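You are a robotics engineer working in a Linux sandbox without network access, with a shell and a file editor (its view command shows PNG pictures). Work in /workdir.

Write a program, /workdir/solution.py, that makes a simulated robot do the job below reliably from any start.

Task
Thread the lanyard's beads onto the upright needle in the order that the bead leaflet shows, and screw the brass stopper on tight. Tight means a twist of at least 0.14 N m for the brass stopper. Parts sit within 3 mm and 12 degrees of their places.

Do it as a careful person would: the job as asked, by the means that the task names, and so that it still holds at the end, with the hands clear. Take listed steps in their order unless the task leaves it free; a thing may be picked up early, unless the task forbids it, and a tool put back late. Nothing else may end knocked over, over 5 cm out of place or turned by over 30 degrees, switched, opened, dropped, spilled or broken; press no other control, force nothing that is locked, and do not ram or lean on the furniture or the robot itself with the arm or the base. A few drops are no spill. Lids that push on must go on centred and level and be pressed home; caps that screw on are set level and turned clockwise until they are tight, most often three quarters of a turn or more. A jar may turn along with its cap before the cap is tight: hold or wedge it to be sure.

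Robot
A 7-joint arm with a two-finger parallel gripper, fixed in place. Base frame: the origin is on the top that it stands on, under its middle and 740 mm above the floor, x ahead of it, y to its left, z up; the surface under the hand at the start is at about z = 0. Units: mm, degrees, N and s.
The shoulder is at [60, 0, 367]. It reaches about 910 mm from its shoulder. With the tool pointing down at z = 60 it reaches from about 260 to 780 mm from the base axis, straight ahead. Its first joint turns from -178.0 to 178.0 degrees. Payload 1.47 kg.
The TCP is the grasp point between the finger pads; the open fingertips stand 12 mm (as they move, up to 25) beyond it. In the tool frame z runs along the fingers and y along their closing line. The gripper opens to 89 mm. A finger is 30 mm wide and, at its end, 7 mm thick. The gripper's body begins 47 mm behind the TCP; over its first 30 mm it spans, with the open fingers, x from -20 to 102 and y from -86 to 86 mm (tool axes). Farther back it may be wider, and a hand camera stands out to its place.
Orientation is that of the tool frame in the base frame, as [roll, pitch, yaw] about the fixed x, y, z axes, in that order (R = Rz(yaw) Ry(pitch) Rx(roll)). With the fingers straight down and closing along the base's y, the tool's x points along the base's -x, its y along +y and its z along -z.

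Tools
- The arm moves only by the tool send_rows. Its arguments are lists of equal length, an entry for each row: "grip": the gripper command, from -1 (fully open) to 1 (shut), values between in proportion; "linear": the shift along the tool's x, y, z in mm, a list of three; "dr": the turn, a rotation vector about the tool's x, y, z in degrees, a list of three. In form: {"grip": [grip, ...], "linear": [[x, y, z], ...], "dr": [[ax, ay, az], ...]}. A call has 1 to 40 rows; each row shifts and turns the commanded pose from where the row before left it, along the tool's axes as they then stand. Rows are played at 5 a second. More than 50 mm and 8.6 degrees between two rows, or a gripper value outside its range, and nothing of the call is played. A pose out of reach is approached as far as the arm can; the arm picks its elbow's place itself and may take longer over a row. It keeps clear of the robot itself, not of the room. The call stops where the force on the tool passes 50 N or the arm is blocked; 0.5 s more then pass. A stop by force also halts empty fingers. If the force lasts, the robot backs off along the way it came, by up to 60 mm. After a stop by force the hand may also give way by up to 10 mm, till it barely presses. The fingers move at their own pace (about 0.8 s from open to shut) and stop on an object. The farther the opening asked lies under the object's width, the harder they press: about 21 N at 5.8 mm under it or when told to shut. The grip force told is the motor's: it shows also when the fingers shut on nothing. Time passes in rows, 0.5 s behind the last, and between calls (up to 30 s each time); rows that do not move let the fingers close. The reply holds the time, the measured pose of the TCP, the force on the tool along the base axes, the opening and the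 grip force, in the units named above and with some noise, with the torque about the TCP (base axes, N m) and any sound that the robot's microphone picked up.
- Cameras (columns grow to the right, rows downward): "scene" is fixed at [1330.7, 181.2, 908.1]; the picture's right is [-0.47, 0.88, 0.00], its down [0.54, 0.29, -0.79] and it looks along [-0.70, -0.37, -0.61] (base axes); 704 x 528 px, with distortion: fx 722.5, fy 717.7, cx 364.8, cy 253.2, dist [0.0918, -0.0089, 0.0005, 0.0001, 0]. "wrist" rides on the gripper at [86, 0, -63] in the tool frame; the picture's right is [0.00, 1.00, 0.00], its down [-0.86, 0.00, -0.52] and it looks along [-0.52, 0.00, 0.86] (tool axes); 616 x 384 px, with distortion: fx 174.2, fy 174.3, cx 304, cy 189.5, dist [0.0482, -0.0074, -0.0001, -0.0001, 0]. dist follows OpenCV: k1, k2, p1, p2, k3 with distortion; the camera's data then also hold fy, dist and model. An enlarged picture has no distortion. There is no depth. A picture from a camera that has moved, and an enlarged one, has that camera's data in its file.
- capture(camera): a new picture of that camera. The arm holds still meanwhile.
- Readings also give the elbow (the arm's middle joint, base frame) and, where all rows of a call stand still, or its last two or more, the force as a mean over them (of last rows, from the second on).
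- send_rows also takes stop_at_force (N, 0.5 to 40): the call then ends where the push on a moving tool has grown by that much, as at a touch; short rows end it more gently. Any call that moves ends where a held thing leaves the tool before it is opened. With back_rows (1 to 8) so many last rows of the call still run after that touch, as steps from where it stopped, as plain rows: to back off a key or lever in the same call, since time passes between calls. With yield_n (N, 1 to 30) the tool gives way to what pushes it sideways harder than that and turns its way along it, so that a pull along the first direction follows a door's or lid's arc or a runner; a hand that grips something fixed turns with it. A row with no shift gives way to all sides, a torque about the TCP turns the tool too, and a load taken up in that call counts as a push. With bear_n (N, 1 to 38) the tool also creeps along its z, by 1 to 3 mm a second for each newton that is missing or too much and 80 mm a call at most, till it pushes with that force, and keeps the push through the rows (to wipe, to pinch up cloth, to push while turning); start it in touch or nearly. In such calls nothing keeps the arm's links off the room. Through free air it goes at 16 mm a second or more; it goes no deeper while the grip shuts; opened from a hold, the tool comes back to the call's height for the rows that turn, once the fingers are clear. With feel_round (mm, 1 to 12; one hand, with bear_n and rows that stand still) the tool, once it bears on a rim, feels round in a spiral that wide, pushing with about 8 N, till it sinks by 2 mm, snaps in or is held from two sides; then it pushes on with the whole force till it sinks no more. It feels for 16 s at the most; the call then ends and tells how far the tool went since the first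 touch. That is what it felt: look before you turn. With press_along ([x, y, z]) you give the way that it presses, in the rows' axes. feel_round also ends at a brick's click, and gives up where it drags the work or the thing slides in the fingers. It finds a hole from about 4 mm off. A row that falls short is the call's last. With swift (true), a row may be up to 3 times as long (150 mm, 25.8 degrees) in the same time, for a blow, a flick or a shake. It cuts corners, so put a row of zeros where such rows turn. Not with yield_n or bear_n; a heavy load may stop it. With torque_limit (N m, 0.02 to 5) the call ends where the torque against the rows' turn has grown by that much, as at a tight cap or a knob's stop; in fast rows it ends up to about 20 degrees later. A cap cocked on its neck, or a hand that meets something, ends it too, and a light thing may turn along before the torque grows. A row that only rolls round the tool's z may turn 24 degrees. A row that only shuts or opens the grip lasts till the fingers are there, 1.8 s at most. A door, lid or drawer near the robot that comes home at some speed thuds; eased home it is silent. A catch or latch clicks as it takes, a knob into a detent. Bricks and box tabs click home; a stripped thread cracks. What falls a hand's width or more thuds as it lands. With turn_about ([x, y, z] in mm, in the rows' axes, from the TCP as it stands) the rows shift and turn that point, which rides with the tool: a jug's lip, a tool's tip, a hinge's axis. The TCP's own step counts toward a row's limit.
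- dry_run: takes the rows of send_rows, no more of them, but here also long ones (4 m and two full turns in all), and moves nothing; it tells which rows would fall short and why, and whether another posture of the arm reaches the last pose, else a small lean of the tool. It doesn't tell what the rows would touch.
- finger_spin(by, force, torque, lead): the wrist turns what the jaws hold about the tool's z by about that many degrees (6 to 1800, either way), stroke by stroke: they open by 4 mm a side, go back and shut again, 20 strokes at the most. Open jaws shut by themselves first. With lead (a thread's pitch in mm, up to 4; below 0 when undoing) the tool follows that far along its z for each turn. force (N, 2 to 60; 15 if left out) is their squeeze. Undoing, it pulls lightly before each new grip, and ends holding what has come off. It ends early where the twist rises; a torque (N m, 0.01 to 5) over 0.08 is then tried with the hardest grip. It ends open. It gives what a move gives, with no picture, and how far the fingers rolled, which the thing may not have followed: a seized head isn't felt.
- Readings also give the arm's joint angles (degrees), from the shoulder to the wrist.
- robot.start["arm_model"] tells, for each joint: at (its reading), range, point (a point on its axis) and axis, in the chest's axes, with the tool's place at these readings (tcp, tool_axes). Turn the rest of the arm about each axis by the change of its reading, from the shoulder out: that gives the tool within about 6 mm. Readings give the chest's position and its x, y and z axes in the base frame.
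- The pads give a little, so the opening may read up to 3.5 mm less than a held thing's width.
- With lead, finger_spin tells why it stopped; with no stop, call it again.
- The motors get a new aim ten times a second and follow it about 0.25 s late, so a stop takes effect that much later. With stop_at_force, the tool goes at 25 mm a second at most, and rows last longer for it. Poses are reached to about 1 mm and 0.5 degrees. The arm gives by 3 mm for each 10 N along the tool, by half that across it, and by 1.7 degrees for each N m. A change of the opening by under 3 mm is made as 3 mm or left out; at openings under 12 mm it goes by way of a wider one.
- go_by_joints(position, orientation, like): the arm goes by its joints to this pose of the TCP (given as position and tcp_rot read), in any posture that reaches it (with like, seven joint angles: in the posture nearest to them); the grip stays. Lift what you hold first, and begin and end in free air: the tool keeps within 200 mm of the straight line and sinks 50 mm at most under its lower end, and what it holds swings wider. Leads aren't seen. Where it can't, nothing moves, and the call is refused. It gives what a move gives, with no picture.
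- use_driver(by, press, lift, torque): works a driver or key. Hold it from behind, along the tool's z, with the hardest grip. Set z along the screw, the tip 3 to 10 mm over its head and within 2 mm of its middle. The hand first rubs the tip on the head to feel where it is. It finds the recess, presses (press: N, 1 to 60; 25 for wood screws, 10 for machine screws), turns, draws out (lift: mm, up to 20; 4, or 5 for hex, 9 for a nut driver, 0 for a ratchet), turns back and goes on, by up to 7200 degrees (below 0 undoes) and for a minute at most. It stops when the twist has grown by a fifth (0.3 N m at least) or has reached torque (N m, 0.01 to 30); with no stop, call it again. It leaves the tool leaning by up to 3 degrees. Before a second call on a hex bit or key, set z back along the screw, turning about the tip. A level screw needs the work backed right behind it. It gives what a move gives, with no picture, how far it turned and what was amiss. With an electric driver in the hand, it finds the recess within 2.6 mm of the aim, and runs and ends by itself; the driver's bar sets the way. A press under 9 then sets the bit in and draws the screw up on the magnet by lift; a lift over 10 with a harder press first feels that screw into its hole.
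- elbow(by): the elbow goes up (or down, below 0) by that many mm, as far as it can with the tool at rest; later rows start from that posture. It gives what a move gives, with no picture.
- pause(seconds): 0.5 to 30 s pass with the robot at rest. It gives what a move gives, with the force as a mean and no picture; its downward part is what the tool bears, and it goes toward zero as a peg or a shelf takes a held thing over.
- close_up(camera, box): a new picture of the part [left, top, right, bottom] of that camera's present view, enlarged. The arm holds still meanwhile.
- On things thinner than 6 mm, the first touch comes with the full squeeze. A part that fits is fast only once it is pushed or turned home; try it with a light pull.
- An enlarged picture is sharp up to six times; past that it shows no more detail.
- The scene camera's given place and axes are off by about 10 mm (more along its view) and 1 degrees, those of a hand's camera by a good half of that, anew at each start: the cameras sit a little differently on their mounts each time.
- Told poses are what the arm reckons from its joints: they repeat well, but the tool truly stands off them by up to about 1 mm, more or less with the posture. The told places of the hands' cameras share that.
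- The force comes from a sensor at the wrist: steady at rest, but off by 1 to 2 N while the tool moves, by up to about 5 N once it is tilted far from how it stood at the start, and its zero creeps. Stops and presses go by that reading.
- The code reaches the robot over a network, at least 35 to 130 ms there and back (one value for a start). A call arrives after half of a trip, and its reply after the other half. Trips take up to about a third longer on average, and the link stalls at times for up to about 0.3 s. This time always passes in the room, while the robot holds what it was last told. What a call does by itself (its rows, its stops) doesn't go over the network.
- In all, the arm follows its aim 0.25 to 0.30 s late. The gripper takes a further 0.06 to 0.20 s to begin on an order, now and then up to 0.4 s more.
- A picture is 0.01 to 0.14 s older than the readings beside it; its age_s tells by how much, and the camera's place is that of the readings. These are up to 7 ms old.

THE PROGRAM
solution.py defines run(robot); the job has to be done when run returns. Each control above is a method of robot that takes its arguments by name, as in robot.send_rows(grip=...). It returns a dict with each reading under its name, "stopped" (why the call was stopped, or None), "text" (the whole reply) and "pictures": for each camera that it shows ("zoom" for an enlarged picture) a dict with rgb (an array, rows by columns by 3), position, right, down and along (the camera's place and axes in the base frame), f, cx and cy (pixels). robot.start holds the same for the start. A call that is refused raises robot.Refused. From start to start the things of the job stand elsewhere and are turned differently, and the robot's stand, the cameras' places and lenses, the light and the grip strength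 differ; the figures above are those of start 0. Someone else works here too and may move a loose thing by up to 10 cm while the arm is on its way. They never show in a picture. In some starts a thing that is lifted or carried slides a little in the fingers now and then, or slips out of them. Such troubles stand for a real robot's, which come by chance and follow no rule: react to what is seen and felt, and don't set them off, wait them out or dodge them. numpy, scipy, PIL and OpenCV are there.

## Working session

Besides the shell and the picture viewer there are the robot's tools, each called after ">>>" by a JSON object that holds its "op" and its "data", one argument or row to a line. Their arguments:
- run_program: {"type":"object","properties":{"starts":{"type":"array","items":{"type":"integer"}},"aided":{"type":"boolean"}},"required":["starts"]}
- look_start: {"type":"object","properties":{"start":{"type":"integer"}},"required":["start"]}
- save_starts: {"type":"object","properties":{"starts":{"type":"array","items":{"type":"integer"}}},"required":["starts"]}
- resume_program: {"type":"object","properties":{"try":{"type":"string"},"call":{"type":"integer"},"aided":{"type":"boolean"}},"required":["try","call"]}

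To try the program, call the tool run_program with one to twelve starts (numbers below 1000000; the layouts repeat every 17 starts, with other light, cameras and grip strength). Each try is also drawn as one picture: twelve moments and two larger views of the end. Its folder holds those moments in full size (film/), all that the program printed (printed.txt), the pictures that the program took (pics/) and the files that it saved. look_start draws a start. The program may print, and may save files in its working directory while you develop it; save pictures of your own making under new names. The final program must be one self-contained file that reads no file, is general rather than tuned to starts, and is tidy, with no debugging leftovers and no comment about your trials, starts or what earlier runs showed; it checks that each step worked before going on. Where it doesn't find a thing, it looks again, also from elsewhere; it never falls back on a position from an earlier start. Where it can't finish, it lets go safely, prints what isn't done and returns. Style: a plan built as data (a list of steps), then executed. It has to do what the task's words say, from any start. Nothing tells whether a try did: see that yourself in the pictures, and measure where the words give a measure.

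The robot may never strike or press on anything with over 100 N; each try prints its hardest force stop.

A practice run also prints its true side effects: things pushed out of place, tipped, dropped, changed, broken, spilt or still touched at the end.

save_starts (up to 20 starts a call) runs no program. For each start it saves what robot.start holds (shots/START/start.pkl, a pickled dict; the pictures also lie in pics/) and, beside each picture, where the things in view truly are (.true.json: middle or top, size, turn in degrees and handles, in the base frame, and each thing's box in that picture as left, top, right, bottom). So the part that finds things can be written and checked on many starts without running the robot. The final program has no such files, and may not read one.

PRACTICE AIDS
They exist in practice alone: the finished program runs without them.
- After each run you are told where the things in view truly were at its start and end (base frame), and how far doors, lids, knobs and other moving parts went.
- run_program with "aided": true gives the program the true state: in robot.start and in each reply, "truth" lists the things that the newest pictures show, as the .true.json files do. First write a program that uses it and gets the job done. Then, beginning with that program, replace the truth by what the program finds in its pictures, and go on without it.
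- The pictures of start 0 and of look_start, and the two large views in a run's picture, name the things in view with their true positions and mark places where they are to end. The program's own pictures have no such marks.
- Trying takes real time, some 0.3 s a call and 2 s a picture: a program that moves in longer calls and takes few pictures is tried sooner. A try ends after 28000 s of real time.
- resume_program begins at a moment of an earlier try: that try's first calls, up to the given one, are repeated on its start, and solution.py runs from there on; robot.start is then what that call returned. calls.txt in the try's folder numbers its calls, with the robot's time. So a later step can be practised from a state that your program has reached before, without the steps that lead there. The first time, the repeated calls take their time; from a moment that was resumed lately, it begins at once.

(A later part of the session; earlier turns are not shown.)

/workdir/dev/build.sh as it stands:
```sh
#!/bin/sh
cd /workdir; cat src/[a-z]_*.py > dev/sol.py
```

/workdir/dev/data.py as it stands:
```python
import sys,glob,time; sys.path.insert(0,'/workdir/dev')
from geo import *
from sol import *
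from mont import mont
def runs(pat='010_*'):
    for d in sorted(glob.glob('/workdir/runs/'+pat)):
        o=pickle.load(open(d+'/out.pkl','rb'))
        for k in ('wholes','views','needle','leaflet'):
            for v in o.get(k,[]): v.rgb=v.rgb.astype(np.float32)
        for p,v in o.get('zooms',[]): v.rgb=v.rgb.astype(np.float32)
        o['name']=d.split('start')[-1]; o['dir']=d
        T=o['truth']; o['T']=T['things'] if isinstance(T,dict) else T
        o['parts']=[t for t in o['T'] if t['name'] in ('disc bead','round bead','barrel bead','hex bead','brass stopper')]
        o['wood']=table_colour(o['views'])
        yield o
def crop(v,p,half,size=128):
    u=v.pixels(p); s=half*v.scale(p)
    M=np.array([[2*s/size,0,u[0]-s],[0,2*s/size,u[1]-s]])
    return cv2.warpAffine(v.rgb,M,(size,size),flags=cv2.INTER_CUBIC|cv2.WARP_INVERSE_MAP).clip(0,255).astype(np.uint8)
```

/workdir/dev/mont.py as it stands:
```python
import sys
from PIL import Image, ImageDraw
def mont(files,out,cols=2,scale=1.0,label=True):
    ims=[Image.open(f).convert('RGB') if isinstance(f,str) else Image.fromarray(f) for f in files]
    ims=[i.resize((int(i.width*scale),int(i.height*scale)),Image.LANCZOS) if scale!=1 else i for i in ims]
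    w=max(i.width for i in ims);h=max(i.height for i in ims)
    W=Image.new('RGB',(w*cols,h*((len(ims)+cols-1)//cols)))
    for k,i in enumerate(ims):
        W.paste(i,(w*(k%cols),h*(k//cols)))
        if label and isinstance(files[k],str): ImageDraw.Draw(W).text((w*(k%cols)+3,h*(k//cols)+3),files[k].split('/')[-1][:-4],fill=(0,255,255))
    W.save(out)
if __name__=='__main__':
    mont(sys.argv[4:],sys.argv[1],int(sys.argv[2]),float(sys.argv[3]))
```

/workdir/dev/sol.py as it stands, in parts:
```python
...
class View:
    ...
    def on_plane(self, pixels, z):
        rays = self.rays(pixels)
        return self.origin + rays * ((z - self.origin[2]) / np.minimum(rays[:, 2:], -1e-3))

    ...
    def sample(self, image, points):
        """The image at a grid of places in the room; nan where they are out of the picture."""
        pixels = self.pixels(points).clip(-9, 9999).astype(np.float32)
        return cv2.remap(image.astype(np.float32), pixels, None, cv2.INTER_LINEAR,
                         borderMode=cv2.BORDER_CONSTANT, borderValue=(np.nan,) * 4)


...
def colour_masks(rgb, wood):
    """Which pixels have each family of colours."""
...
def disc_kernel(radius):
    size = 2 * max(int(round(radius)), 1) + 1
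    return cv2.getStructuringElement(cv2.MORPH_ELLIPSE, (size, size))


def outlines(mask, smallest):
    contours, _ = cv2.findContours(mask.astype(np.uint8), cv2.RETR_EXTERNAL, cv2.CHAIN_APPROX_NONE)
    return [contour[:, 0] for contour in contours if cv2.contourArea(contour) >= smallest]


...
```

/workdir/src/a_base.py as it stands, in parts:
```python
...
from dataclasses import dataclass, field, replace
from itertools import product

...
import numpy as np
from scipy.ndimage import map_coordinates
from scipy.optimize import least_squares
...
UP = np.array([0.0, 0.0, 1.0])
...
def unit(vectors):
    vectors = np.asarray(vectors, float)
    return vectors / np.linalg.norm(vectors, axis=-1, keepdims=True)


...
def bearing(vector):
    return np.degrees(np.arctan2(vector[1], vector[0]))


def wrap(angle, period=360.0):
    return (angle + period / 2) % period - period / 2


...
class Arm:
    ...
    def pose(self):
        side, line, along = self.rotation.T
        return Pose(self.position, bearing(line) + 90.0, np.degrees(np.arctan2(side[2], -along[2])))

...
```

View /workdir/view/m.png

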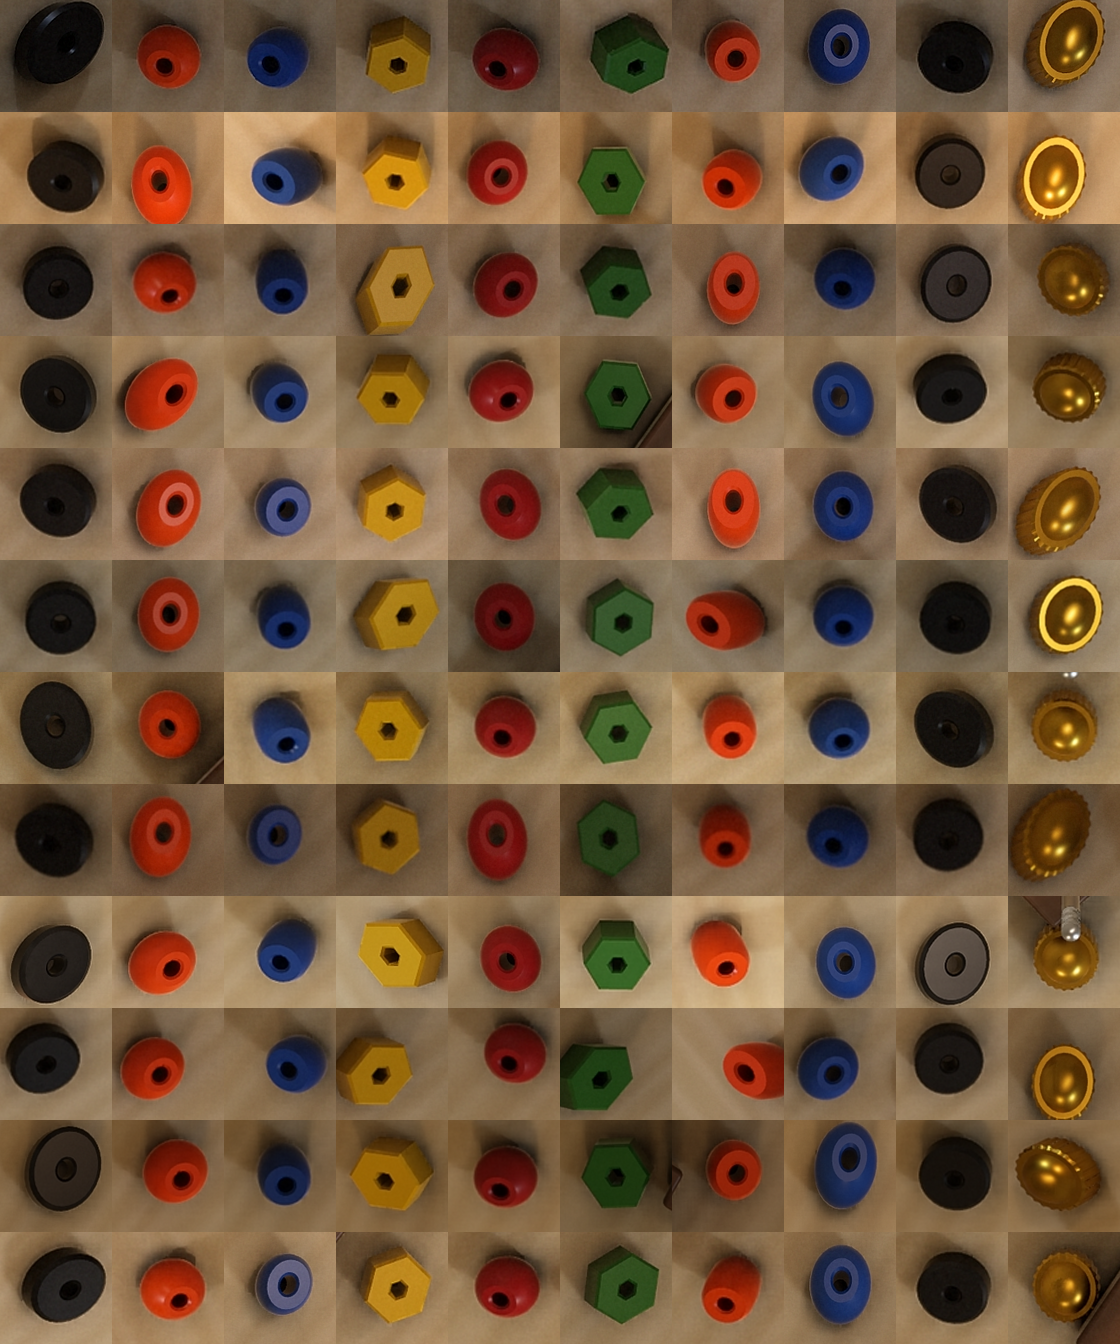

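```bash
cd /workdir; cat > src/d_shape.py <<'E'


# ---------------------------------------------------------------- the parts' shapes and poses

@dataclass(frozen=True)
class Shape:
    """A part about its hole's axis. profile holds (radius, height) pairs; open_ends are the ends with a hole."""
    name: str
    profile: tuple
    sides: int = 32
    open_ends: tuple = (-1, 1)

    @cached_property
    def corners(self):
        angles = (np.arange(self.sides) + 0.5) * 2 * np.pi / self.sides
        return np.array([(radius * np.cos(angle), radius * np.sin(angle), z)
                         for radius, z in self.profile for angle in angles], np.float32)

    @property
    def half_height(self):
        return self.profile[-1][1]

    @property
    def width(self):
        return 2 * float(self.corners[:, 0].max())

    @property
    def has_flats(self):
        return self.sides == 6

    def reach(self, frames, direction):
        """How far the part stands out from its middle in that direction."""
        return ((direction @ frames) @ self.corners.T).max(-1)


def bulging(middle_radius, end_radius, half_height):
    sag = middle_radius - end_radius
    arc = (half_height ** 2 + sag ** 2) / (2 * sag)
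    angles = np.linspace(-1, 1, 9) * np.arcsin(half_height / arc)
    return tuple(zip(middle_radius - arc * (1 - np.cos(angles)), arc * np.sin(angles)))


DISC = Shape("disc", ((10.8, -5.0), (12.0, -3.8), (12.0, 3.8), (10.8, 5.0)))
ROUND = Shape("round", bulging(10.5, 5.4, 9.0))
BARREL = Shape("barrel", bulging(9.0, 7.0, 10.0))
HEX = Shape("hex", ((11.55, -7.5), (11.55, 7.5)), sides=6)
STOPPER = Shape("stopper", ((10.8, -8.0), (10.8, 3.5), (6.0, 6.2), (3.0, 7.6), (0.0, 8.0)), open_ends=(-1,))
BEADS = (DISC, ROUND, BARREL, HEX)


def ring(count):
    angles = np.arange(count) * 2 * np.pi / count
    return np.column_stack([np.cos(angles), np.sin(angles)]).astype(np.float32)


def across(direction):
    """Two unit vectors square to each other and to the direction."""
    first = unit(np.cross(direction, np.eye(3)[np.argmin(abs(direction))]))
    return np.array([first, np.cross(direction, first)])


@dataclass(frozen=True)
class Outline:
    """Points on a part's edge in one picture, and the picture's log brightness."""
    view: View
    pixels: np.ndarray
    brightness: np.ndarray


def snapped_outline(view, pixels, normals, scale):
    """Moves each point along its normal to the sharpest change of colour close by."""
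    smooth = cv2.GaussianBlur(view.rgb, (0, 0), max(0.7, 0.15 * scale))
    steps = np.arange(-1, 1.01, 1 / 12) * max(2.0, 0.6 * scale)
    lines = (pixels[:, None] + steps[:, None] * normals[:, None]).astype(np.float32)
    change = np.linalg.norm(np.gradient(cv2.remap(smooth, lines, None, cv2.INTER_CUBIC), axis=1), axis=-1)
    weights = np.maximum(change - 0.7 * change.max(1, keepdims=True), 0) + 1e-6
    pixels = pixels + normals * ((weights @ steps) / weights.sum(1))[:, None]
    return Outline(view, pixels, np.log(smooth.max(-1) + 6))


def evenly(contour, count=64):
    """So many points of a closed contour, with their normals."""
    smooth = gaussian_filter1d(contour.astype(float), len(contour) / 60, axis=0, mode="wrap")
    along = unit(np.roll(smooth, -1, 0) - np.roll(smooth, 1, 0) + 1e-9)
    picks = np.linspace(0, len(contour), count, endpoint=False).astype(int)
    return contour[picks].astype(float), along[picks, ::-1] * [1, -1]


def outline_near(view, family, place, within, wood):
    """The outline of the bead-sized patch of that colour family nearest to a place, or None."""
    scale, pixel = view.scale(place), view.pixels(place)
    mask = colour_masks(view.rgb, wood_around(view, place, wood))[family].astype(np.uint8)
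    mask = cv2.morphologyEx(mask, cv2.MORPH_CLOSE, disc_kernel(0.8 * scale))
    for contour in outlines(mask, 20):
        cv2.fillPoly(mask, [contour], 1)
    found = outlines(cv2.morphologyEx(mask, cv2.MORPH_OPEN, disc_kernel(1.5 * scale)), 150 * scale ** 2)
    offsets = [np.linalg.norm(contour.mean(0) - pixel) / scale for contour in found]
    if not found or min(offsets) > within:
        return None
    return snapped_outline(view, *evenly(found[int(np.argmin(offsets))]), scale)


def wood_around(view, place, wood):
    """The table's colour at the brightness that it has around a place."""
    points = place + np.concatenate([radius * ring(48) @ np.eye(3)[:2] for radius in (20, 24)])
    colours = view.sample(view.rgb, points[None])[0]
    shades = colours[~np.isnan(colours[:, 0])].sum(-1) / wood.sum()
    return wood * np.clip(np.median(shades), 0.4, 1.3) if len(shades) else wood


def hole_contrast(shape, outline, frames, centres):
    """How much darker than its rim the picture is where each pose would show the hole."""
    toward = unit(outline.view.origin - centres)
    facing = np.einsum("hi,hi->h", frames[:, :, 2], toward)
    end = np.sign(facing)
    marks = np.concatenate([1.4 * ring(8), 4.4 * ring(12)])
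    points = (centres + (end * shape.half_height)[:, None] * frames[:, :, 2])[:, None] \
        + marks @ frames[:, :, :2].transpose(0, 2, 1)
    shades = np.nan_to_num(outline.view.sample(outline.brightness, points))
    contrast = np.quantile(shades[:, 8:], 0.25, axis=1) - shades[:, :8].mean(1)
    return np.clip(contrast, 0, 0.9) * (abs(facing) > 0.3) * np.isin(end, shape.open_ends)


def fit_centres(shape, seen, frames, guess, held_by):
    """For each frame, the middle that fits the outlines best, and the misfit there in mm.

    held_by(shape, frames) lists what else is known, as (direction, middle's place along it, doubt).
    """
    frames, normals, count = frames.astype(np.float32), ring(96), len(frames)
    corners, sights = frames @ shape.corners.T, []
    for outline in seen:
        distance = np.linalg.norm(guess - outline.view.origin)
        along = (guess - outline.view.origin) / distance
        sides, rays = across(along), outline.view.rays(outline.pixels)
        flat = (sides @ corners / (1 + along @ corners / distance)[:, None]).astype(np.float32)
        sights.append((along / distance, sides, distance * rays @ sides.T / (rays @ along)[:, None],
                       (normals @ flat).max(-1)))
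    known = held_by(shape, frames)
    shift = np.zeros((count, 3))
    for tolerance in (4.0, 1.5, 0.6, 0.4, 0.4):
        matrix, vector, misfit = np.tile(np.eye(3) * 1e-3, (count, 1, 1)), np.zeros((count, 3)), np.zeros(count)
        for growth, sides, points, reach in sights:
            moved = points * (1 + shift @ growth)[:, None, None] - (shift @ sides.T)[:, None]
            beyond = moved.astype(np.float32) @ normals.T - reach[:, None]
            gap, normal = beyond.max(-1), normals[beyond.argmax(-1)]
            slope = (normal * points).sum(-1, keepdims=True) * growth - normal @ sides
            weighted = slope * (OUTLINE_WEIGHT / len(points) / (1 + (gap / tolerance) ** 2))[..., None]
            matrix += weighted.transpose(0, 2, 1) @ slope
            vector -= (weighted * gap[..., None]).sum(1)
            misfit += np.minimum(abs(gap), 1.2).mean(1) / len(sights)
        for direction, place, doubt in known:
            gap = (guess + shift) @ direction - place
            matrix += np.outer(direction, direction) / doubt ** 2
            vector -= gap[:, None] * direction / doubt ** 2
            misfit += 0.01 * abs(gap) / doubt
        shift += np.linalg.solve(matrix, vector[..., None])[..., 0]
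    return guess + shift, misfit


OUTLINE_WEIGHT = 60.0


@dataclass(frozen=True)
class Fit:
    """A part's pose. The frame's z is along the hole and its x square to a flat."""
    shape: Shape
    centre: np.ndarray
    frame: np.ndarray
    misfit: float
    score: float

    @property
    def axis(self):
        """The end of the hole's axis that has to point up."""
        axis = self.frame[:, 2]
        return -axis if axis[2] < 0 and len(self.shape.open_ends) == 2 else axis

    @property
    def tilt(self):
        return float(np.degrees(np.arccos(np.clip(self.axis[2], -1, 1))))


def best_fit(shape, seen, frames, guess, held_by):
    centres, misfits = fit_centres(shape, seen, frames, guess, held_by)
    scores = misfits - 0.2 * np.mean([hole_contrast(shape, outline, frames, centres) for outline in seen], axis=0)
    best = int(np.argmin(scores))
    return Fit(shape, centres[best], frames[best], float(misfits[best]), float(scores[best]))


def frames_from(bearings, tilts, rolls):
    return Rotation.from_euler("ZYZ", list(product(bearings, tilts, rolls)), degrees=True).as_matrix()


def resting_on(height):
    return lambda shape, frames: [(UP, height + shape.reach(frames, -UP), 0.7)]


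def fit_upright(shape, seen, guess, held_by):
    return best_fit(shape, seen, frames_from(np.arange(0, 60, 2) if shape.has_flats else [0], [0], [0]), guess, held_by)


def fit_any_way(shape, seen, guess, held_by):
    """The best pose however the part lies; one that is all but upright is taken to be so."""
    spacing = 15.0 if shape.has_flats else 10.0
    tilts = np.arange(0.0, 91.0 if len(shape.open_ends) == 2 else 181.0, spacing)
    rolls = np.arange(0, 60, 15) if shape.has_flats else [0]
    frames = np.concatenate([frames_from(np.linspace(0, 360, 1 + int(360 * np.sin(np.radians(tilt)) / spacing),
                                                     endpoint=False), [tilt], rolls) for tilt in tilts])
    fit = best_fit(shape, seen, frames, guess, held_by)
    steps = np.array(list(product(range(-2, 3), range(-2, 3), (-2, 0, 2) if shape.has_flats else (0,))))
    for step in (3.5, 1.2):
        frames = fit.frame @ Rotation.from_rotvec(step * steps, degrees=True).as_matrix()
        fit = best_fit(shape, seen, frames, fit.centre, held_by)
    upright = fit_upright(shape, seen, fit.centre, held_by)
    return upright if fit.tilt < 20 or upright.score < fit.score + 0.02 else fit
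E
sed -i 's/^from itertools import product/from functools import cached_property\nfrom itertools import product/; s/^from scipy.ndimage import map_coordinates/from scipy.ndimage import gaussian_filter1d/' src/a_base.py; sh dev/build.sh
cat >> dev/data.py <<'E'
FAM=['black','reddish','blue','yellowish','reddish','green','reddish','blue','black','yellowish']
SH=[DISC,ROUND,BARREL,HEX,ROUND,HEX,BARREL,ROUND,DISC,STOPPER]
def draw(o,fit,size=160,half=19):
    v=o.view; p=fit.centre; im=crop(v,p,half,size).copy(); u=v.pixels(p); s=half*v.scale(p)
    f=lambda px:((px-u+s)*size/(2*s)*16).astype(np.int32)
    for q in f(o.pixels): cv2.circle(im,tuple(q.tolist()),12,(255,255,255),-1,cv2.LINE_AA,4)
    cv2.polylines(im,[cv2.convexHull(f(v.pixels(p+fit.shape.corners@fit.frame.T)))],True,(0,255,255),1,cv2.LINE_AA,4)
    e=np.sign(fit.frame[:,2]@(v.origin-p))
    cv2.polylines(im,[f(v.pixels(p+e*fit.shape.half_height*fit.frame[:,2]+2.5*ring(16)@fit.frame[:,:2].T))],True,(255,0,255),1,cv2.LINE_AA,4)
    return im
E
cat > /tmp/a.py <<'E'
import sys; sys.path.insert(0,'/workdir/dev')
from data import *
ims=[]; R=[[] for k in range(10)]
for o in runs():
    Z={tuple(p):v for p,v in o['zooms']}
    for k,t in enumerate(o['parts']):
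        v=Z.get(tuple(t['centre'])); p=np.array(t['centre'])
        ol=outline_near(v,FAM[k],p,15,o['wood'])
        if ol is None: print(o['name'],k,'none'); continue
        g=v.on_plane(ol.pixels.mean(0),8)[0]
        fs=[fit_upright(s,[ol],g,resting_on(0)) for s in BEADS+(STOPPER,)]
        f=[f for f in fs if f.shape is SH[k]][0]; other=min(x.score for x in fs if x is not f)
        t0=time.time(); a=fit_any_way(SH[k],[ol],g,resting_on(0)); t0=time.time()-t0
        dy=wrap(bearing(f.frame[:,0])-t['yaw'],60) if SH[k] is HEX else 0
        R[k].append((f.misfit,f.score,other-f.score,f.centre[2],a.tilt,dy,t0))
        if f.misfit>0.3 or a.tilt>0 or other-f.score<0.08: print(o['name'],k,np.round(R[k][-1],2)); ims.append(draw(ol,a))
for k in range(10): print(k,np.median(R[k],axis=0),np.max(R[k],axis=0),np.min(R[k],axis=0)[2])
if ims: mont(ims,'/workdir/view/m.png',8)
E
python3 /tmp/a.py
```

```text
101 3 [0.38 0.2  0.19 7.4  0.   2.   0.11]
101 4 [0.32 0.14 0.42 8.87 0.   0.   0.06]
101 5 [0.5  0.32 0.12 7.39 0.   4.   0.11]
101 6 [0.34 0.16 0.74 9.92 0.   0.   0.06]
101 9 [  0.25   0.25   0.22   7.95 172.21   0.     0.09]
103 0 [0.34 0.16 0.2  4.86 0.   0.   0.07]
103 2 [0.63 0.45 0.24 9.89 0.   0.   0.05]
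103 3 [ 0.55  0.37  0.05  7.41  0.   11.    0.09]
103 4 [0.49 0.31 0.26 8.87 0.   0.   0.05]
103 5 [ 0.56  0.38 -0.18  7.41  0.    8.    0.09]
103 7 [0.47 0.29 0.06 8.87 0.   0.   0.05]
103 8 [ 0.37  0.33 -0.02  4.87  0.    0.    0.04]
103 9 [ 0.6   0.6  -0.26  7.89  0.    0.    0.08]
104 0 [0.29 0.21 0.07 4.86 0.   0.   0.05]
104 1 [0.34 0.16 0.47 8.88 0.   0.   0.05]
104 2 [0.47 0.29 0.29 9.88 0.   0.   0.05]
104 3 [ 0.53  0.35  0.1   7.39  0.   -6.    0.09]
104 4 [0.41 0.23 0.14 8.86 0.   0.   0.05]
104 5 [0.5  0.32 0.13 7.39 0.   2.   0.09]
104 7 [0.43 0.25 0.14 8.86 0.   0.   0.05]
104 9 [0.49 0.49 0.01 7.89 0.   0.   0.08]
105 0 [ 0.37  0.35 -0.04  4.87  0.    0.    0.05]
105 2 [0.5  0.32 0.6  9.89 0.   0.   0.05]
105 3 [0.56 0.38 0.08 7.41 0.   7.   0.09]
105 4 [0.47 0.29 0.19 8.87 0.   0.   0.05]
105 5 [ 0.52  0.34 -0.1   7.4   0.   -4.    0.09]
105 7 [0.33 0.15 0.55 8.87 0.   0.   0.05]
105 8 [0.33 0.15 0.29 4.85 0.   0.   0.05]
105 9 [  0.36   0.36   0.3    7.91 158.67   0.     0.08]
106 3 [0.56 0.38 0.1  7.41 0.   8.   0.09]
106 4 [0.35 0.17 0.52 8.87 0.   0.   0.05]
106 5 [0.57 0.39 0.05 7.41 0.   8.   0.09]
106 7 [0.39 0.21 0.15 8.86 0.   0.   0.05]
106 9 [  0.22   0.22   0.33   7.93 167.64   0.     0.08]
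107 2 [0.55 0.37 0.47 9.9  0.   0.   0.05]
107 3 [ 0.34  0.16  0.24  7.38  0.   -3.    0.08]
107 4 [0.34 0.16 0.41 8.87 0.   0.   0.05]
107 5 [ 0.74  0.56 -0.14  7.4   0.   -3.    0.09]
107 7 [0.42 0.24 0.29 8.87 0.   0.   0.05]
107 9 [ 0.63  0.63 -0.35  7.88  0.    0.    0.08]
108 0 [0.41 0.41 0.12 4.87 0.   0.   0.05]
108 3 [ 0.45  0.27  0.23  7.38  0.   -2.    0.09]
108 4 [0.43 0.25 0.21 8.87 0.   0.   0.05]
108 5 [ 0.74  0.56 -0.15  7.43  0.   -4.    0.09]
108 7 [0.45 0.27 0.39 8.87 0.   0.   0.05]
108 9 [0.31 0.31 0.17 7.98 0.   0.   0.08]
109 2 [0.36 0.18 0.81 9.88 0.   0.   0.05]
109 3 [ 0.45  0.27  0.1   7.41  0.   -6.    0.11]
109 4 [0.37 0.19 0.48 8.86 0.   0.   0.05]
109 6 [0.42 0.24 0.41 9.89 0.   0.   0.05]
109 7 [0.5  0.32 0.06 8.87 0.   0.   0.05]
109 8 [ 0.34  0.26  0.03  4.85 21.1   0.    0.05]
109 9 [  0.27   0.27   0.32   7.91 168.74   0.     0.08]
110 0 [ 0.31  0.19  0.13  4.86 21.23  0.    0.05]
110 1 [0.31 0.13 0.26 8.88 0.   0.   0.05]
110 2 [0.37 0.19 0.29 9.89 0.   0.   0.06]
110 3 [0.57 0.39 0.08 7.41 0.   7.   0.09]
110 4 [0.42 0.24 0.44 8.86 0.   0.   0.06]
110 5 [  0.75   0.57   0.03   7.42   0.   -10.     0.09]
110 7 [0.4  0.22 0.31 8.86 0.   0.   0.06]
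110 8 [0.32 0.21 0.12 4.87 0.   0.   0.05]
110 9 [ 0.7   0.7  -0.18  7.94  0.    0.    0.08]
113 0 [ 0.58  0.4  -0.01  4.86  0.    0.    0.05]
113 1 [ 0.51  0.33 -0.05  8.87  0.    0.    0.05]
113 2 [0.53 0.35 0.52 9.88 0.   0.   0.05]
113 3 [ 0.7   0.52 -0.01  7.43  0.   21.    0.09]
113 4 [ 0.77  0.59 -0.07  8.89 60.    0.    0.06]
113 5 [ 0.74  0.56  0.02  7.41  0.   -9.    0.09]
113 6 [0.58 0.4  0.14 9.88 0.   0.   0.05]
113 7 [ 0.66  0.48 -0.26  8.88  0.    0.    0.05]
113 8 [ 0.58  0.47 -0.2   4.85 21.13  0.    0.05]
113 9 [ 0.83  0.83 -0.52  7.9  67.6   0.    0.08]
114 3 [0.43 0.25 0.12 7.37 0.   1.   0.09]
114 4 [0.5  0.32 0.36 8.89 0.   0.   0.05]
114 5 [ 0.75  0.62 -0.36  7.43  0.   -2.    0.09]
114 9 [  0.26   0.26   0.14   7.98 170.     0.     0.08]
115 3 [ 0.54  0.36  0.06  7.42  0.   -5.    0.09]
115 4 [0.43 0.25 0.39 8.88 0.   0.   0.05]
115 5 [0.5  0.32 0.18 7.4  0.   1.   0.09]
115 6 [0.35 0.17 0.31 9.92 0.   0.   0.06]
115 9 [  0.59   0.59  -0.29   7.88 168.74   0.     0.09]
0 [0.29 0.16 0.16 4.87 0.   0.   0.05] [ 0.58  0.41  0.46  4.99 21.23  0.    0.07] -0.03890769992310439
1 [0.22 0.04 0.48 8.9  0.   0.   0.05] [0.51 0.33 0.68 8.95 0.   0.   0.08] -0.04854727221247901
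2 [0.36 0.18 0.56 9.89 0.   0.   0.05] [0.63 0.45 0.93 9.96 0.   0.   0.06] 0.24274519299262054
3 [0.54 0.36 0.1  7.41 0.   1.5  0.09] [ 0.7   0.52  0.24  7.43  0.   21.    0.11] -0.012588811110677334
4 [0.43 0.25 0.38 8.87 0.   0.   0.05] [ 0.77  0.59  0.52  8.89 60.    0.    0.06] -0.07244330962289913
5 [ 0.56  0.38  0.03  7.41  0.   -1.5   0.09] [0.75 0.62 0.18 7.43 0.   8.   0.11] -0.35518070412655733
6 [0.25 0.07 0.58 9.92 0.   0.   0.05] [ 0.58  0.4   1.   10.01  0.    0.    0.06] 0.13949241186060257
7 [0.41 0.23 0.3  8.87 0.   0.   0.05] [0.66 0.48 0.62 8.9  0.   0.   0.06] -0.25910629863575624
8 [0.28 0.21 0.19 4.88 0.   0.   0.05] [ 0.58  0.47  0.49  4.96 21.13  0.    0.05] -0.1950790739101564
9 [  0.42   0.42   0.08   7.91 113.14   0.     0.08] [  0.83   0.83   0.33   7.98 172.21   0.     0.09] -0.5161015911431406
```

```bash
cd /workdir; python3 - <<'E'
from PIL import Image
im=Image.open('view/m.png'); im.crop((0,0,1280,480)).save('view/m2.png')
E
```

```text
(no output)
```

View /workdir/view/m2.png

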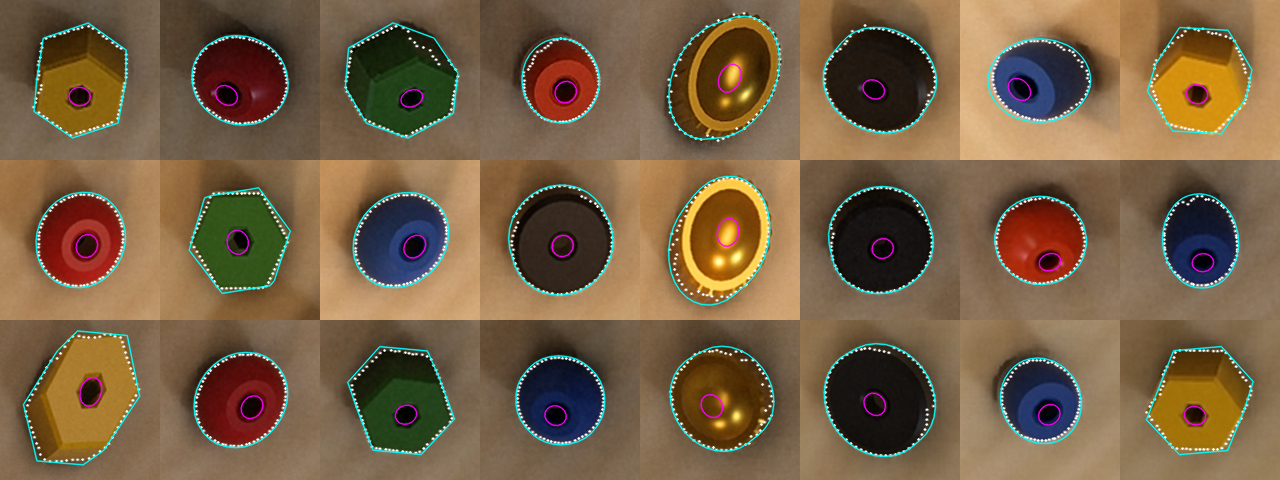

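```bash
cd /workdir; python3 - <<'E'
s=open('src/d_shape.py').read()
a=s.index('def snapped_outline'); b=s.index('def wood_around')
s=s[:a]+'''def colour_change(view, lines, scale):
    """How fast the colour changes along lines of pixels; a change of shade alone counts less."""
    logs = cv2.remap(np.log(cv2.GaussianBlur(view.rgb, (0, 0), max(0.8, 0.18 * scale)) + 25),
                     lines.astype(np.float32), None, cv2.INTER_CUBIC, borderMode=cv2.BORDER_REPLICATE)
    change = np.gradient(logs, axis=1)
    return np.linalg.norm(change - 0.45 * change.mean(-1, keepdims=True), axis=-1)


def outermost_edge(view, pixels, normals, scale, inward, outward):
    """The outline through the outermost clear edge on each normal, within so many mm of the points."""
    steps = np.arange(-inward, outward, 0.08) * scale
    change = colour_change(view, pixels[:, None] + steps[:, None] * normals[:, None], scale)
    clear = change >= np.maximum(0.4 * change.max(1, keepdims=True), 0.2 * np.median(change.max(1)))
    peaks = clear & (change == maximum_filter1d(change, 7, axis=1))
    peaks[:, [0, -1]] = False
    last = len(steps) - 1 - peaks[:, ::-1].argmax(1)
    edge = (pixels + normals * steps[last, None])[peaks.any(1)]
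    return Outline(view, edge, np.log(cv2.GaussianBlur(view.rgb, (0, 0), 0.25 * scale).max(-1) + 6))


def evenly(hull, count=64):
    """Evenly spaced points on a convex polygon, with their outward normals."""
    closed = np.vstack([hull, hull[:1]]).astype(float)
    run = np.concatenate([[0], np.cumsum(np.linalg.norm(np.diff(closed, axis=0), axis=1))])
    points = np.column_stack([np.interp(np.arange(count) * run[-1] / count, run, axis) for axis in closed.T])
    normals = unit(np.roll(points, -1, 0) - np.roll(points, 1, 0))[:, ::-1] * [1, -1]
    return points, normals * np.sign(((points - points.mean(0)) * normals).sum())


def outline_near(view, family, place, within, wood):
    """The outline of the bead-sized patch of that colour family nearest to a place, or None."""
    scale, pixel = view.scale(place), view.pixels(place)
    mask = colour_masks(view.rgb, wood_around(view, place, wood))[family].astype(np.uint8)
    mask = cv2.morphologyEx(mask, cv2.MORPH_CLOSE, disc_kernel(0.8 * scale))
    for contour in outlines(mask, 20):
        cv2.fillPoly(mask, [contour], 1)
    found = outlines(cv2.morphologyEx(mask, cv2.MORPH_OPEN, disc_kernel(1.2 * scale)), 130 * scale ** 2)
    offsets = [np.linalg.norm(contour.mean(0) - pixel) / scale for contour in found]
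    if not found or min(offsets) > within:
        return None
    outline = outermost_edge(view, *evenly(cv2.convexHull(found[int(np.argmin(offsets))])[:, 0]), scale, 1.5, 3.0)
    return outline if len(outline.pixels) > 30 else None


'''+s[b:]
a=s.index('    known = held_by(shape, frames)'); b=s.index('@dataclass(frozen=True)\nclass Fit')
s=s[:a]+'''    known = [(np.append(direction, 0.0), place - guess @ direction, doubt)
             for direction, place, doubt in held_by(shape, frames)] + [(np.eye(4)[3], EDGE_OFFSET, EDGE_DOUBT)]
    values = np.zeros((count, 4))
    for tolerance in (4.0, 1.5, 0.6, 0.35, 0.35):
        matrix, vector, misfit = np.tile(np.eye(4) * 1e-3, (count, 1, 1)), np.zeros((count, 4)), np.zeros(count)
        shift, offset = values[:, :3], values[:, 3:]
        for growth, sides, points, reach in sights:
            moved = points * (1 + shift @ growth)[:, None, None] - (shift @ sides.T)[:, None]
            beyond = moved.astype(np.float32) @ normals.T - reach[:, None]
            gap, normal = beyond.max(-1) - offset, normals[beyond.argmax(-1)]
            slope = np.dstack([(normal * points).sum(-1, keepdims=True) * growth - normal @ sides, -np.ones_like(gap)])
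            weighted = slope * (OUTLINE_WEIGHT / len(points) / (1 + (gap / tolerance) ** 2))[..., None]
            matrix += weighted.transpose(0, 2, 1) @ slope
            vector -= (weighted * gap[..., None]).sum(1)
            misfit += np.minimum(abs(gap), 1.2).mean(1) / len(sights)
        for direction, place, doubt in known:
            gap = values @ direction - place
            matrix += np.outer(direction, direction) / doubt ** 2
            vector -= gap[:, None] * direction / doubt ** 2
            misfit += 0.01 * (gap / doubt) ** 2
        values += np.linalg.solve(matrix, vector[..., None])[..., 0]
    return guess + values[:, :3], misfit


'''+s[b:]
s=s.replace("BEADS = (DISC, ROUND, BARREL, HEX)\n","BEADS = (DISC, ROUND, BARREL, HEX)\n\nOUTLINE_WEIGHT = 60.0\nEDGE_OFFSET, EDGE_DOUBT = -0.15, 0.18\n")
s=s.replace('HEX = Shape("hex", ((11.55, -7.5), (11.55, 7.5)), sides=6)','HEX = Shape("hex", ((10.8, -7.5), (11.55, -6.8), (11.55, 6.8), (10.8, 7.5)), sides=6)')
open('src/d_shape.py','w').write(s)
E
sed -i 's/^from scipy.ndimage import gaussian_filter1d/from scipy.ndimage import maximum_filter1d/' src/a_base.py; sh dev/build.sh; sed -i 's/: print(o\[.name.\],k,np.round(R\[k\]\[-1\],2)); ims/: L.append((o["name"],k,*np.round(R[k][-1],2)[[0,2,4]].tolist())); ims/; s/^ims=\[\];/ims=[];L=[];/' /tmp/a.py; echo 'print(L)' >> /tmp/a.py; python3 /tmp/a.py
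```

```text
0 [0.16 0.06 0.31 4.98 0.   0.   0.06] [0.32 0.17 0.49 5.03 0.   0.   0.09] 0.20495150333701995
1 [0.3  0.12 0.29 9.   0.   0.   0.07] [0.42 0.24 0.41 9.07 0.   0.   0.09] 0.12818827299880176
2 [ 0.33  0.15  0.37 10.03  0.    0.    0.07] [ 0.42  0.24  0.52 10.08  0.    0.    0.07] 0.21242452953879237
3 [0.34 0.16 0.25 7.53 0.   0.5  0.11] [0.49 0.31 0.39 7.56 0.   5.   0.13] 0.06111013220055367
4 [0.28 0.1  0.38 8.98 0.   0.   0.07] [0.43 0.25 0.54 9.02 0.   0.   0.07] 0.19698126253010284
5 [0.26 0.08 0.34 7.49 0.   0.   0.11] [ 0.59  0.43  0.47  7.58 22.73  4.    0.14] -0.03943448340454436
6 [ 0.41  0.23  0.34 10.05  0.    0.    0.06] [ 0.51  0.33  0.62 10.08  0.    0.    0.08] 0.13858656243360506
7 [0.26 0.08 0.27 8.99 0.   0.   0.07] [0.52 0.34 0.54 9.04 0.   0.   0.07] 0.1014352681666566
8 [0.15 0.06 0.32 4.98 0.   0.   0.05] [0.26 0.18 0.43 5.02 0.   0.   0.06] 0.13809714142121876
9 [ 0.31  0.31  0.05  8.03 40.6   0.    0.1 ] [  0.51   0.51   0.13   8.08 168.55   0.     0.11] -0.05059559443232911
[('101', 2, 0.42, 0.21, 0.0), ('101', 3, 0.31, 0.24, 0.0), ('101', 4, 0.35, 0.35, 0.0), ('101', 6, 0.41, 0.17, 0.0), ('101', 9, 0.27, 0.1, 131.2), ('103', 0, 0.32, 0.22, 0.0), ('103', 3, 0.49, 0.06, 0.0), ('103', 5, 0.41, 0.0, 0.0), ('103', 6, 0.49, 0.2, 0.0), ('103', 7, 0.31, 0.34, 0.0), ('103', 9, 0.33, 0.13, 0.0), ('104', 1, 0.42, 0.27, 0.0), ('104', 2, 0.31, 0.52, 0.0), ('104', 3, 0.34, 0.15, 0.0), ('104', 7, 0.33, 0.39, 0.0), ('105', 1, 0.3, 0.34, 0.0), ('105', 2, 0.34, 0.27, 0.0), ('105', 4, 0.35, 0.37, 0.0), ('105', 5, 0.59, -0.04, 22.73), ('105', 6, 0.46, 0.19, 0.0), ('105', 9, 0.29, 0.0, 0.0), ('106', 2, 0.33, 0.42, 0.0), ('106', 3, 0.35, 0.15, 0.0), ('106', 5, 0.46, 0.2, 0.0), ('106', 9, 0.24, 0.13, 168.55), ('107', 3, 0.34, 0.3, 0.0), ('107', 5, 0.25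, 0.35, 0.0), ('107', 6, 0.46, 0.3, 0.0), ('107', 7, 0.52, 0.1, 0.0), ('107', 9, 0.44, 0.06, 167.37), ('108', 2, 0.33, 0.44, 0.0), ('108', 4, 0.38, 0.32, 0.0), ('108', 5, 0.16, 0.45, 0.0), ('108', 6, 0.51, 0.28, 0.0), ('108', 7, 0.38, 0.28, 0.0), ('108', 9, 0.42, 0.02, 128.64), ('109', 3, 0.4, 0.14, 0.0), ('109', 6, 0.34, 0.38, 0.0), ('109', 7, 0.42, 0.2, 0.0), ('109', 9, 0.31, 0.05, 0.0), ('110', 1, 0.38, 0.2, 0.0), ('110', 2, 0.37, 0.4, 0.0), ('110', 6, 0.41, 0.42, 0.0), ('110', 9, 0.34, 0.09, 0.0), ('113', 1, 0.41, 0.25, 0.0), ('113', 2, 0.32, 0.33, 0.0), ('113', 3, 0.41, 0.13, 0.0), ('113', 4, 0.43, 0.2, 0.0), ('113', 6, 0.37, 0.49, 0.0), ('113', 7, 0.49, 0.15, 0.0), ('113', 9, 0.28, -0.05, 0.0), ('114', 1, 0.33, 0.36, 0.0), ('114', 2, 0.36, 0.28, 0.0), ('114', 3, 0.38, 0.25, 0.0), ('114', 5, 0.4, 0.14, 0.0), ('114', 6, 0.41, 0.14, 0.0), ('114', 9, 0.31, 0.04, 81.2), ('115', 1, 0.37, 0.32, 0.0), ('115', 2, 0.35, 0.32, 0.0), ('115', 3, 0.34, 0.27, 0.0), ('115', 4, 0.35, 0.45, 0.0), ('115', 6, 0.4, 0.43, 0.0), ('115', 9, 0.51, 0.01, 161.2)]
```

View /workdir/view/m.png

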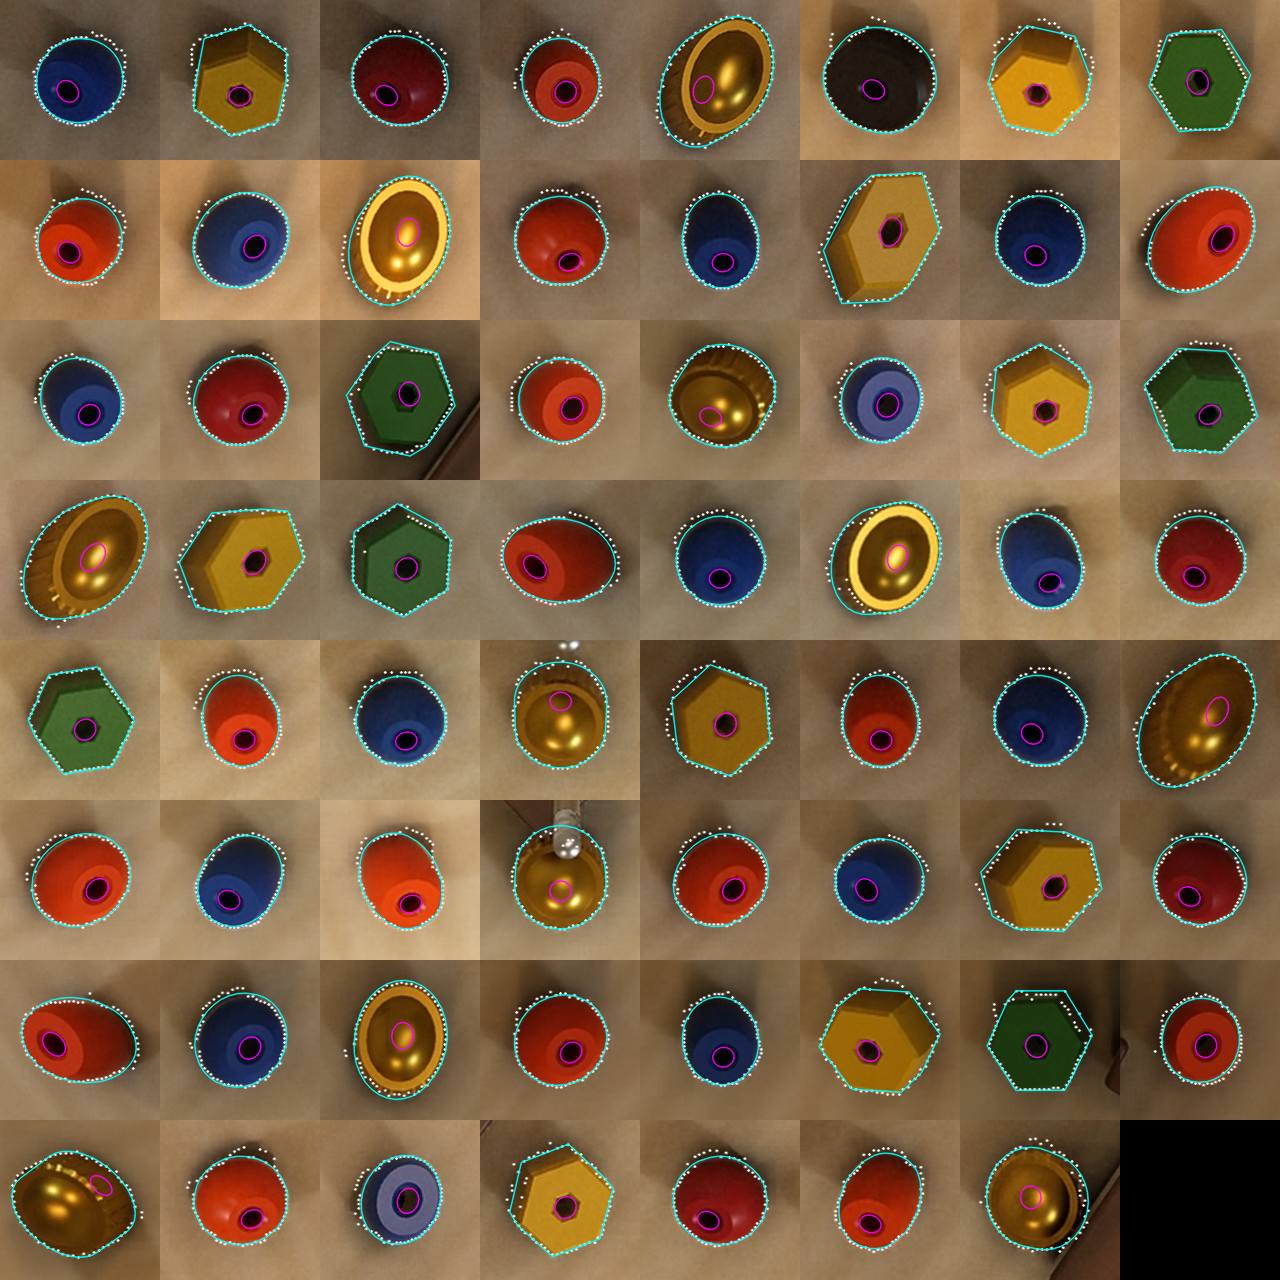

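```bash
cd /workdir; python3 - <<'E'
s=open('src/d_shape.py').read()
a=s.index('def outermost_edge'); b=s.index('def evenly')
s=s[:a]+'''def edges_along(view, pixels, normals, scale, inward, outward):
    """The outline made of the three sharpest edges on each normal, within so many mm of the points."""
    steps = np.arange(-inward, outward, 0.08) * scale
    change = colour_change(view, pixels[:, None] + steps[:, None] * normals[:, None], scale)
    sharp = change - 0.8 * gaussian_filter1d(change, 10, axis=1, mode="nearest")
    sharp[(sharp < maximum_filter1d(sharp, 7, axis=1)) | (sharp < 0.2 * sharp.max(1, keepdims=True))] = 0
    sharp[:, [0, -1]] = 0
    order = np.argsort(-sharp, axis=1)[:, :3]
    order = np.where(np.take_along_axis(sharp, order, 1) > 0, order, order[:, :1])
    edges = (pixels[:, None] + normals[:, None] * steps[order][..., None])[sharp.any(1)]
    return Outline(view, edges, np.log(cv2.GaussianBlur(view.rgb, (0, 0), 0.25 * scale).max(-1) + 6))


'''+s[b:]
s=s.replace("outline = outermost_edge(","outline = edges_along(").replace("scale, 1.5, 3.0)","scale, 1.5, 2.8)")
s=s.replace('''"""Points on a part's edge in one picture, and the picture's log brightness."""''','''"""Three candidates for each point of a part's edge in one picture, and the picture's log brightness."""''')
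s=s.replace('''            gap, normal = beyond.max(-1) - offset, normals[beyond.argmax(-1)]
            slope = np.dstack([(normal * points).sum(-1, keepdims=True) * growth - normal @ sides, -np.ones_like(gap)])
            weighted = slope * (OUTLINE_WEIGHT / len(points) / (1 + (gap / tolerance) ** 2))[..., None]
''','''            normal = normals[beyond.argmax(-1)]
            gaps = beyond.max(-1, keepdims=True) - offset[..., None] + np.einsum("hpi,pci->hpc", normal, others)
            gap = np.take_along_axis(gaps, abs(gaps).argmin(-1, keepdims=True), -1)[..., 0]
            slope = np.dstack([(normal * points).sum(-1, keepdims=True) * growth - normal @ sides, -np.ones_like(gap)])
            weighted = slope * (OUTLINE_WEIGHT / len(points) / (1 + (gap / tolerance) ** 2))[..., None]
''').replace("for growth, sides, points, reach in sights:","for growth, sides, points, others, reach in sights:")
s=s.replace('''        sights.append((along / distance, sides, distance * rays @ sides.T / (rays @ along)[:, None],
                       (normals @ flat).max(-1)))
''','''        points = (distance * rays @ sides.T / (rays @ along)[:, None]).reshape(-1, 3, 2)
        sights.append((along / distance, sides, points[:, 0], points - points[:, :1], (normals @ flat).max(-1)))
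''')
s=s.replace("for tolerance in (4.0, 1.5, 0.6, 0.35, 0.35):","for tolerance in (4.0, 1.5, 0.6, 0.3, 0.3, 0.3):")
open('src/d_shape.py','w').write(s)
E
sed -i 's/^from scipy.ndimage import maximum_filter1d/from scipy.ndimage import gaussian_filter1d, maximum_filter1d/' src/a_base.py; sh dev/build.sh; sed -i 's/for q in f(o.pixels)/for q in f(o.pixels.reshape(-1,2))/' dev/data.py; sed -i 's/ol.pixels.mean(0)/ol.pixels[:,0].mean(0)/; s/f.misfit>0.3/f.misfit>0.24/' /tmp/a.py;  python3 /tmp/a.py
```

```text
0 [ 0.1  -0.02  0.27  4.97  0.    0.    0.09] [0.25 0.14 0.43 5.02 0.   0.   0.12] 0.14746795496355197
1 [ 0.14 -0.04  0.3   8.98  0.    0.    0.09] [0.23 0.05 0.44 9.01 0.   0.   0.11] 0.04697223941751427
2 [ 0.12 -0.06  0.44  9.99  0.    0.    0.09] [ 0.19  0.01  0.81 10.    0.    0.    0.1 ] 0.30634681021667626
3 [ 0.14 -0.04  0.26  7.48  0.    0.    0.17] [0.22 0.04 0.32 7.5  0.   5.   0.18] 0.1708060615067129
4 [ 0.15 -0.03  0.36  8.96  0.    0.    0.09] [0.24 0.06 0.45 8.97 0.   0.   0.1 ] 0.1548612915704831
5 [ 0.15 -0.03  0.32  7.47  0.    0.    0.17] [0.33 0.15 0.46 7.5  0.   1.   0.17] -0.008912964399607648
6 [ 0.13 -0.05  0.45  9.99  0.    0.    0.09] [ 0.17 -0.01  0.67 10.    0.    0.    0.1 ] 0.37004676332024233
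7 [ 0.14 -0.04  0.2   8.96  0.    0.    0.09] [0.21 0.03 0.48 8.99 0.   0.   0.1 ] -0.0017860972887513704
8 [0.12 0.04 0.2  4.98 0.   0.   0.09] [0.22 0.17 0.36 5.01 0.   0.   0.09] 0.06658761289387818
9 [ 0.19  0.19  0.04  7.99 68.82  0.    0.15] [  0.28   0.28   0.11   8.04 169.72   0.     0.16] -0.10897664435298185
[('101', 3, 0.13, 0.22, 0.0), ('101', 9, 0.18, 0.05, 41.15), ('103', 5, 0.25, 0.03, 0.0), ('103', 9, 0.2, 0.04, 0.0), ('104', 9, 0.16, 0.06, 153.47), ('105', 9, 0.19, 0.09, 96.49), ('106', 5, 0.18, 0.31, 0.0), ('106', 9, 0.19, 0.11, 133.49), ('107', 5, 0.15, 0.38, 0.0), ('107', 9, 0.21, 0.02, 0.0), ('108', 5, 0.12, 0.41, 0.0), ('108', 9, 0.13, 0.07, 0.0), ('109', 9, 0.2, 0.1, 168.74), ('110', 3, 0.17, 0.3, 0.0), ('110', 9, 0.28, -0.06, 0.0), ('113', 0, 0.25, 0.15, 0.0), ('113', 1, 0.23, 0.05, 0.0), ('113', 4, 0.24, 0.15, 0.0), ('113', 5, 0.29, 0.31, 0.0), ('113', 7, 0.21, -0.0, 0.0), ('113', 8, 0.22, 0.07, 0.0), ('113', 9, 0.22, -0.11, 0.0), ('114', 5, 0.33, -0.01, 0.0), ('114', 9, 0.19, 0.03, 168.74), ('115', 9, 0.22, -0.03, 169.72)]
```

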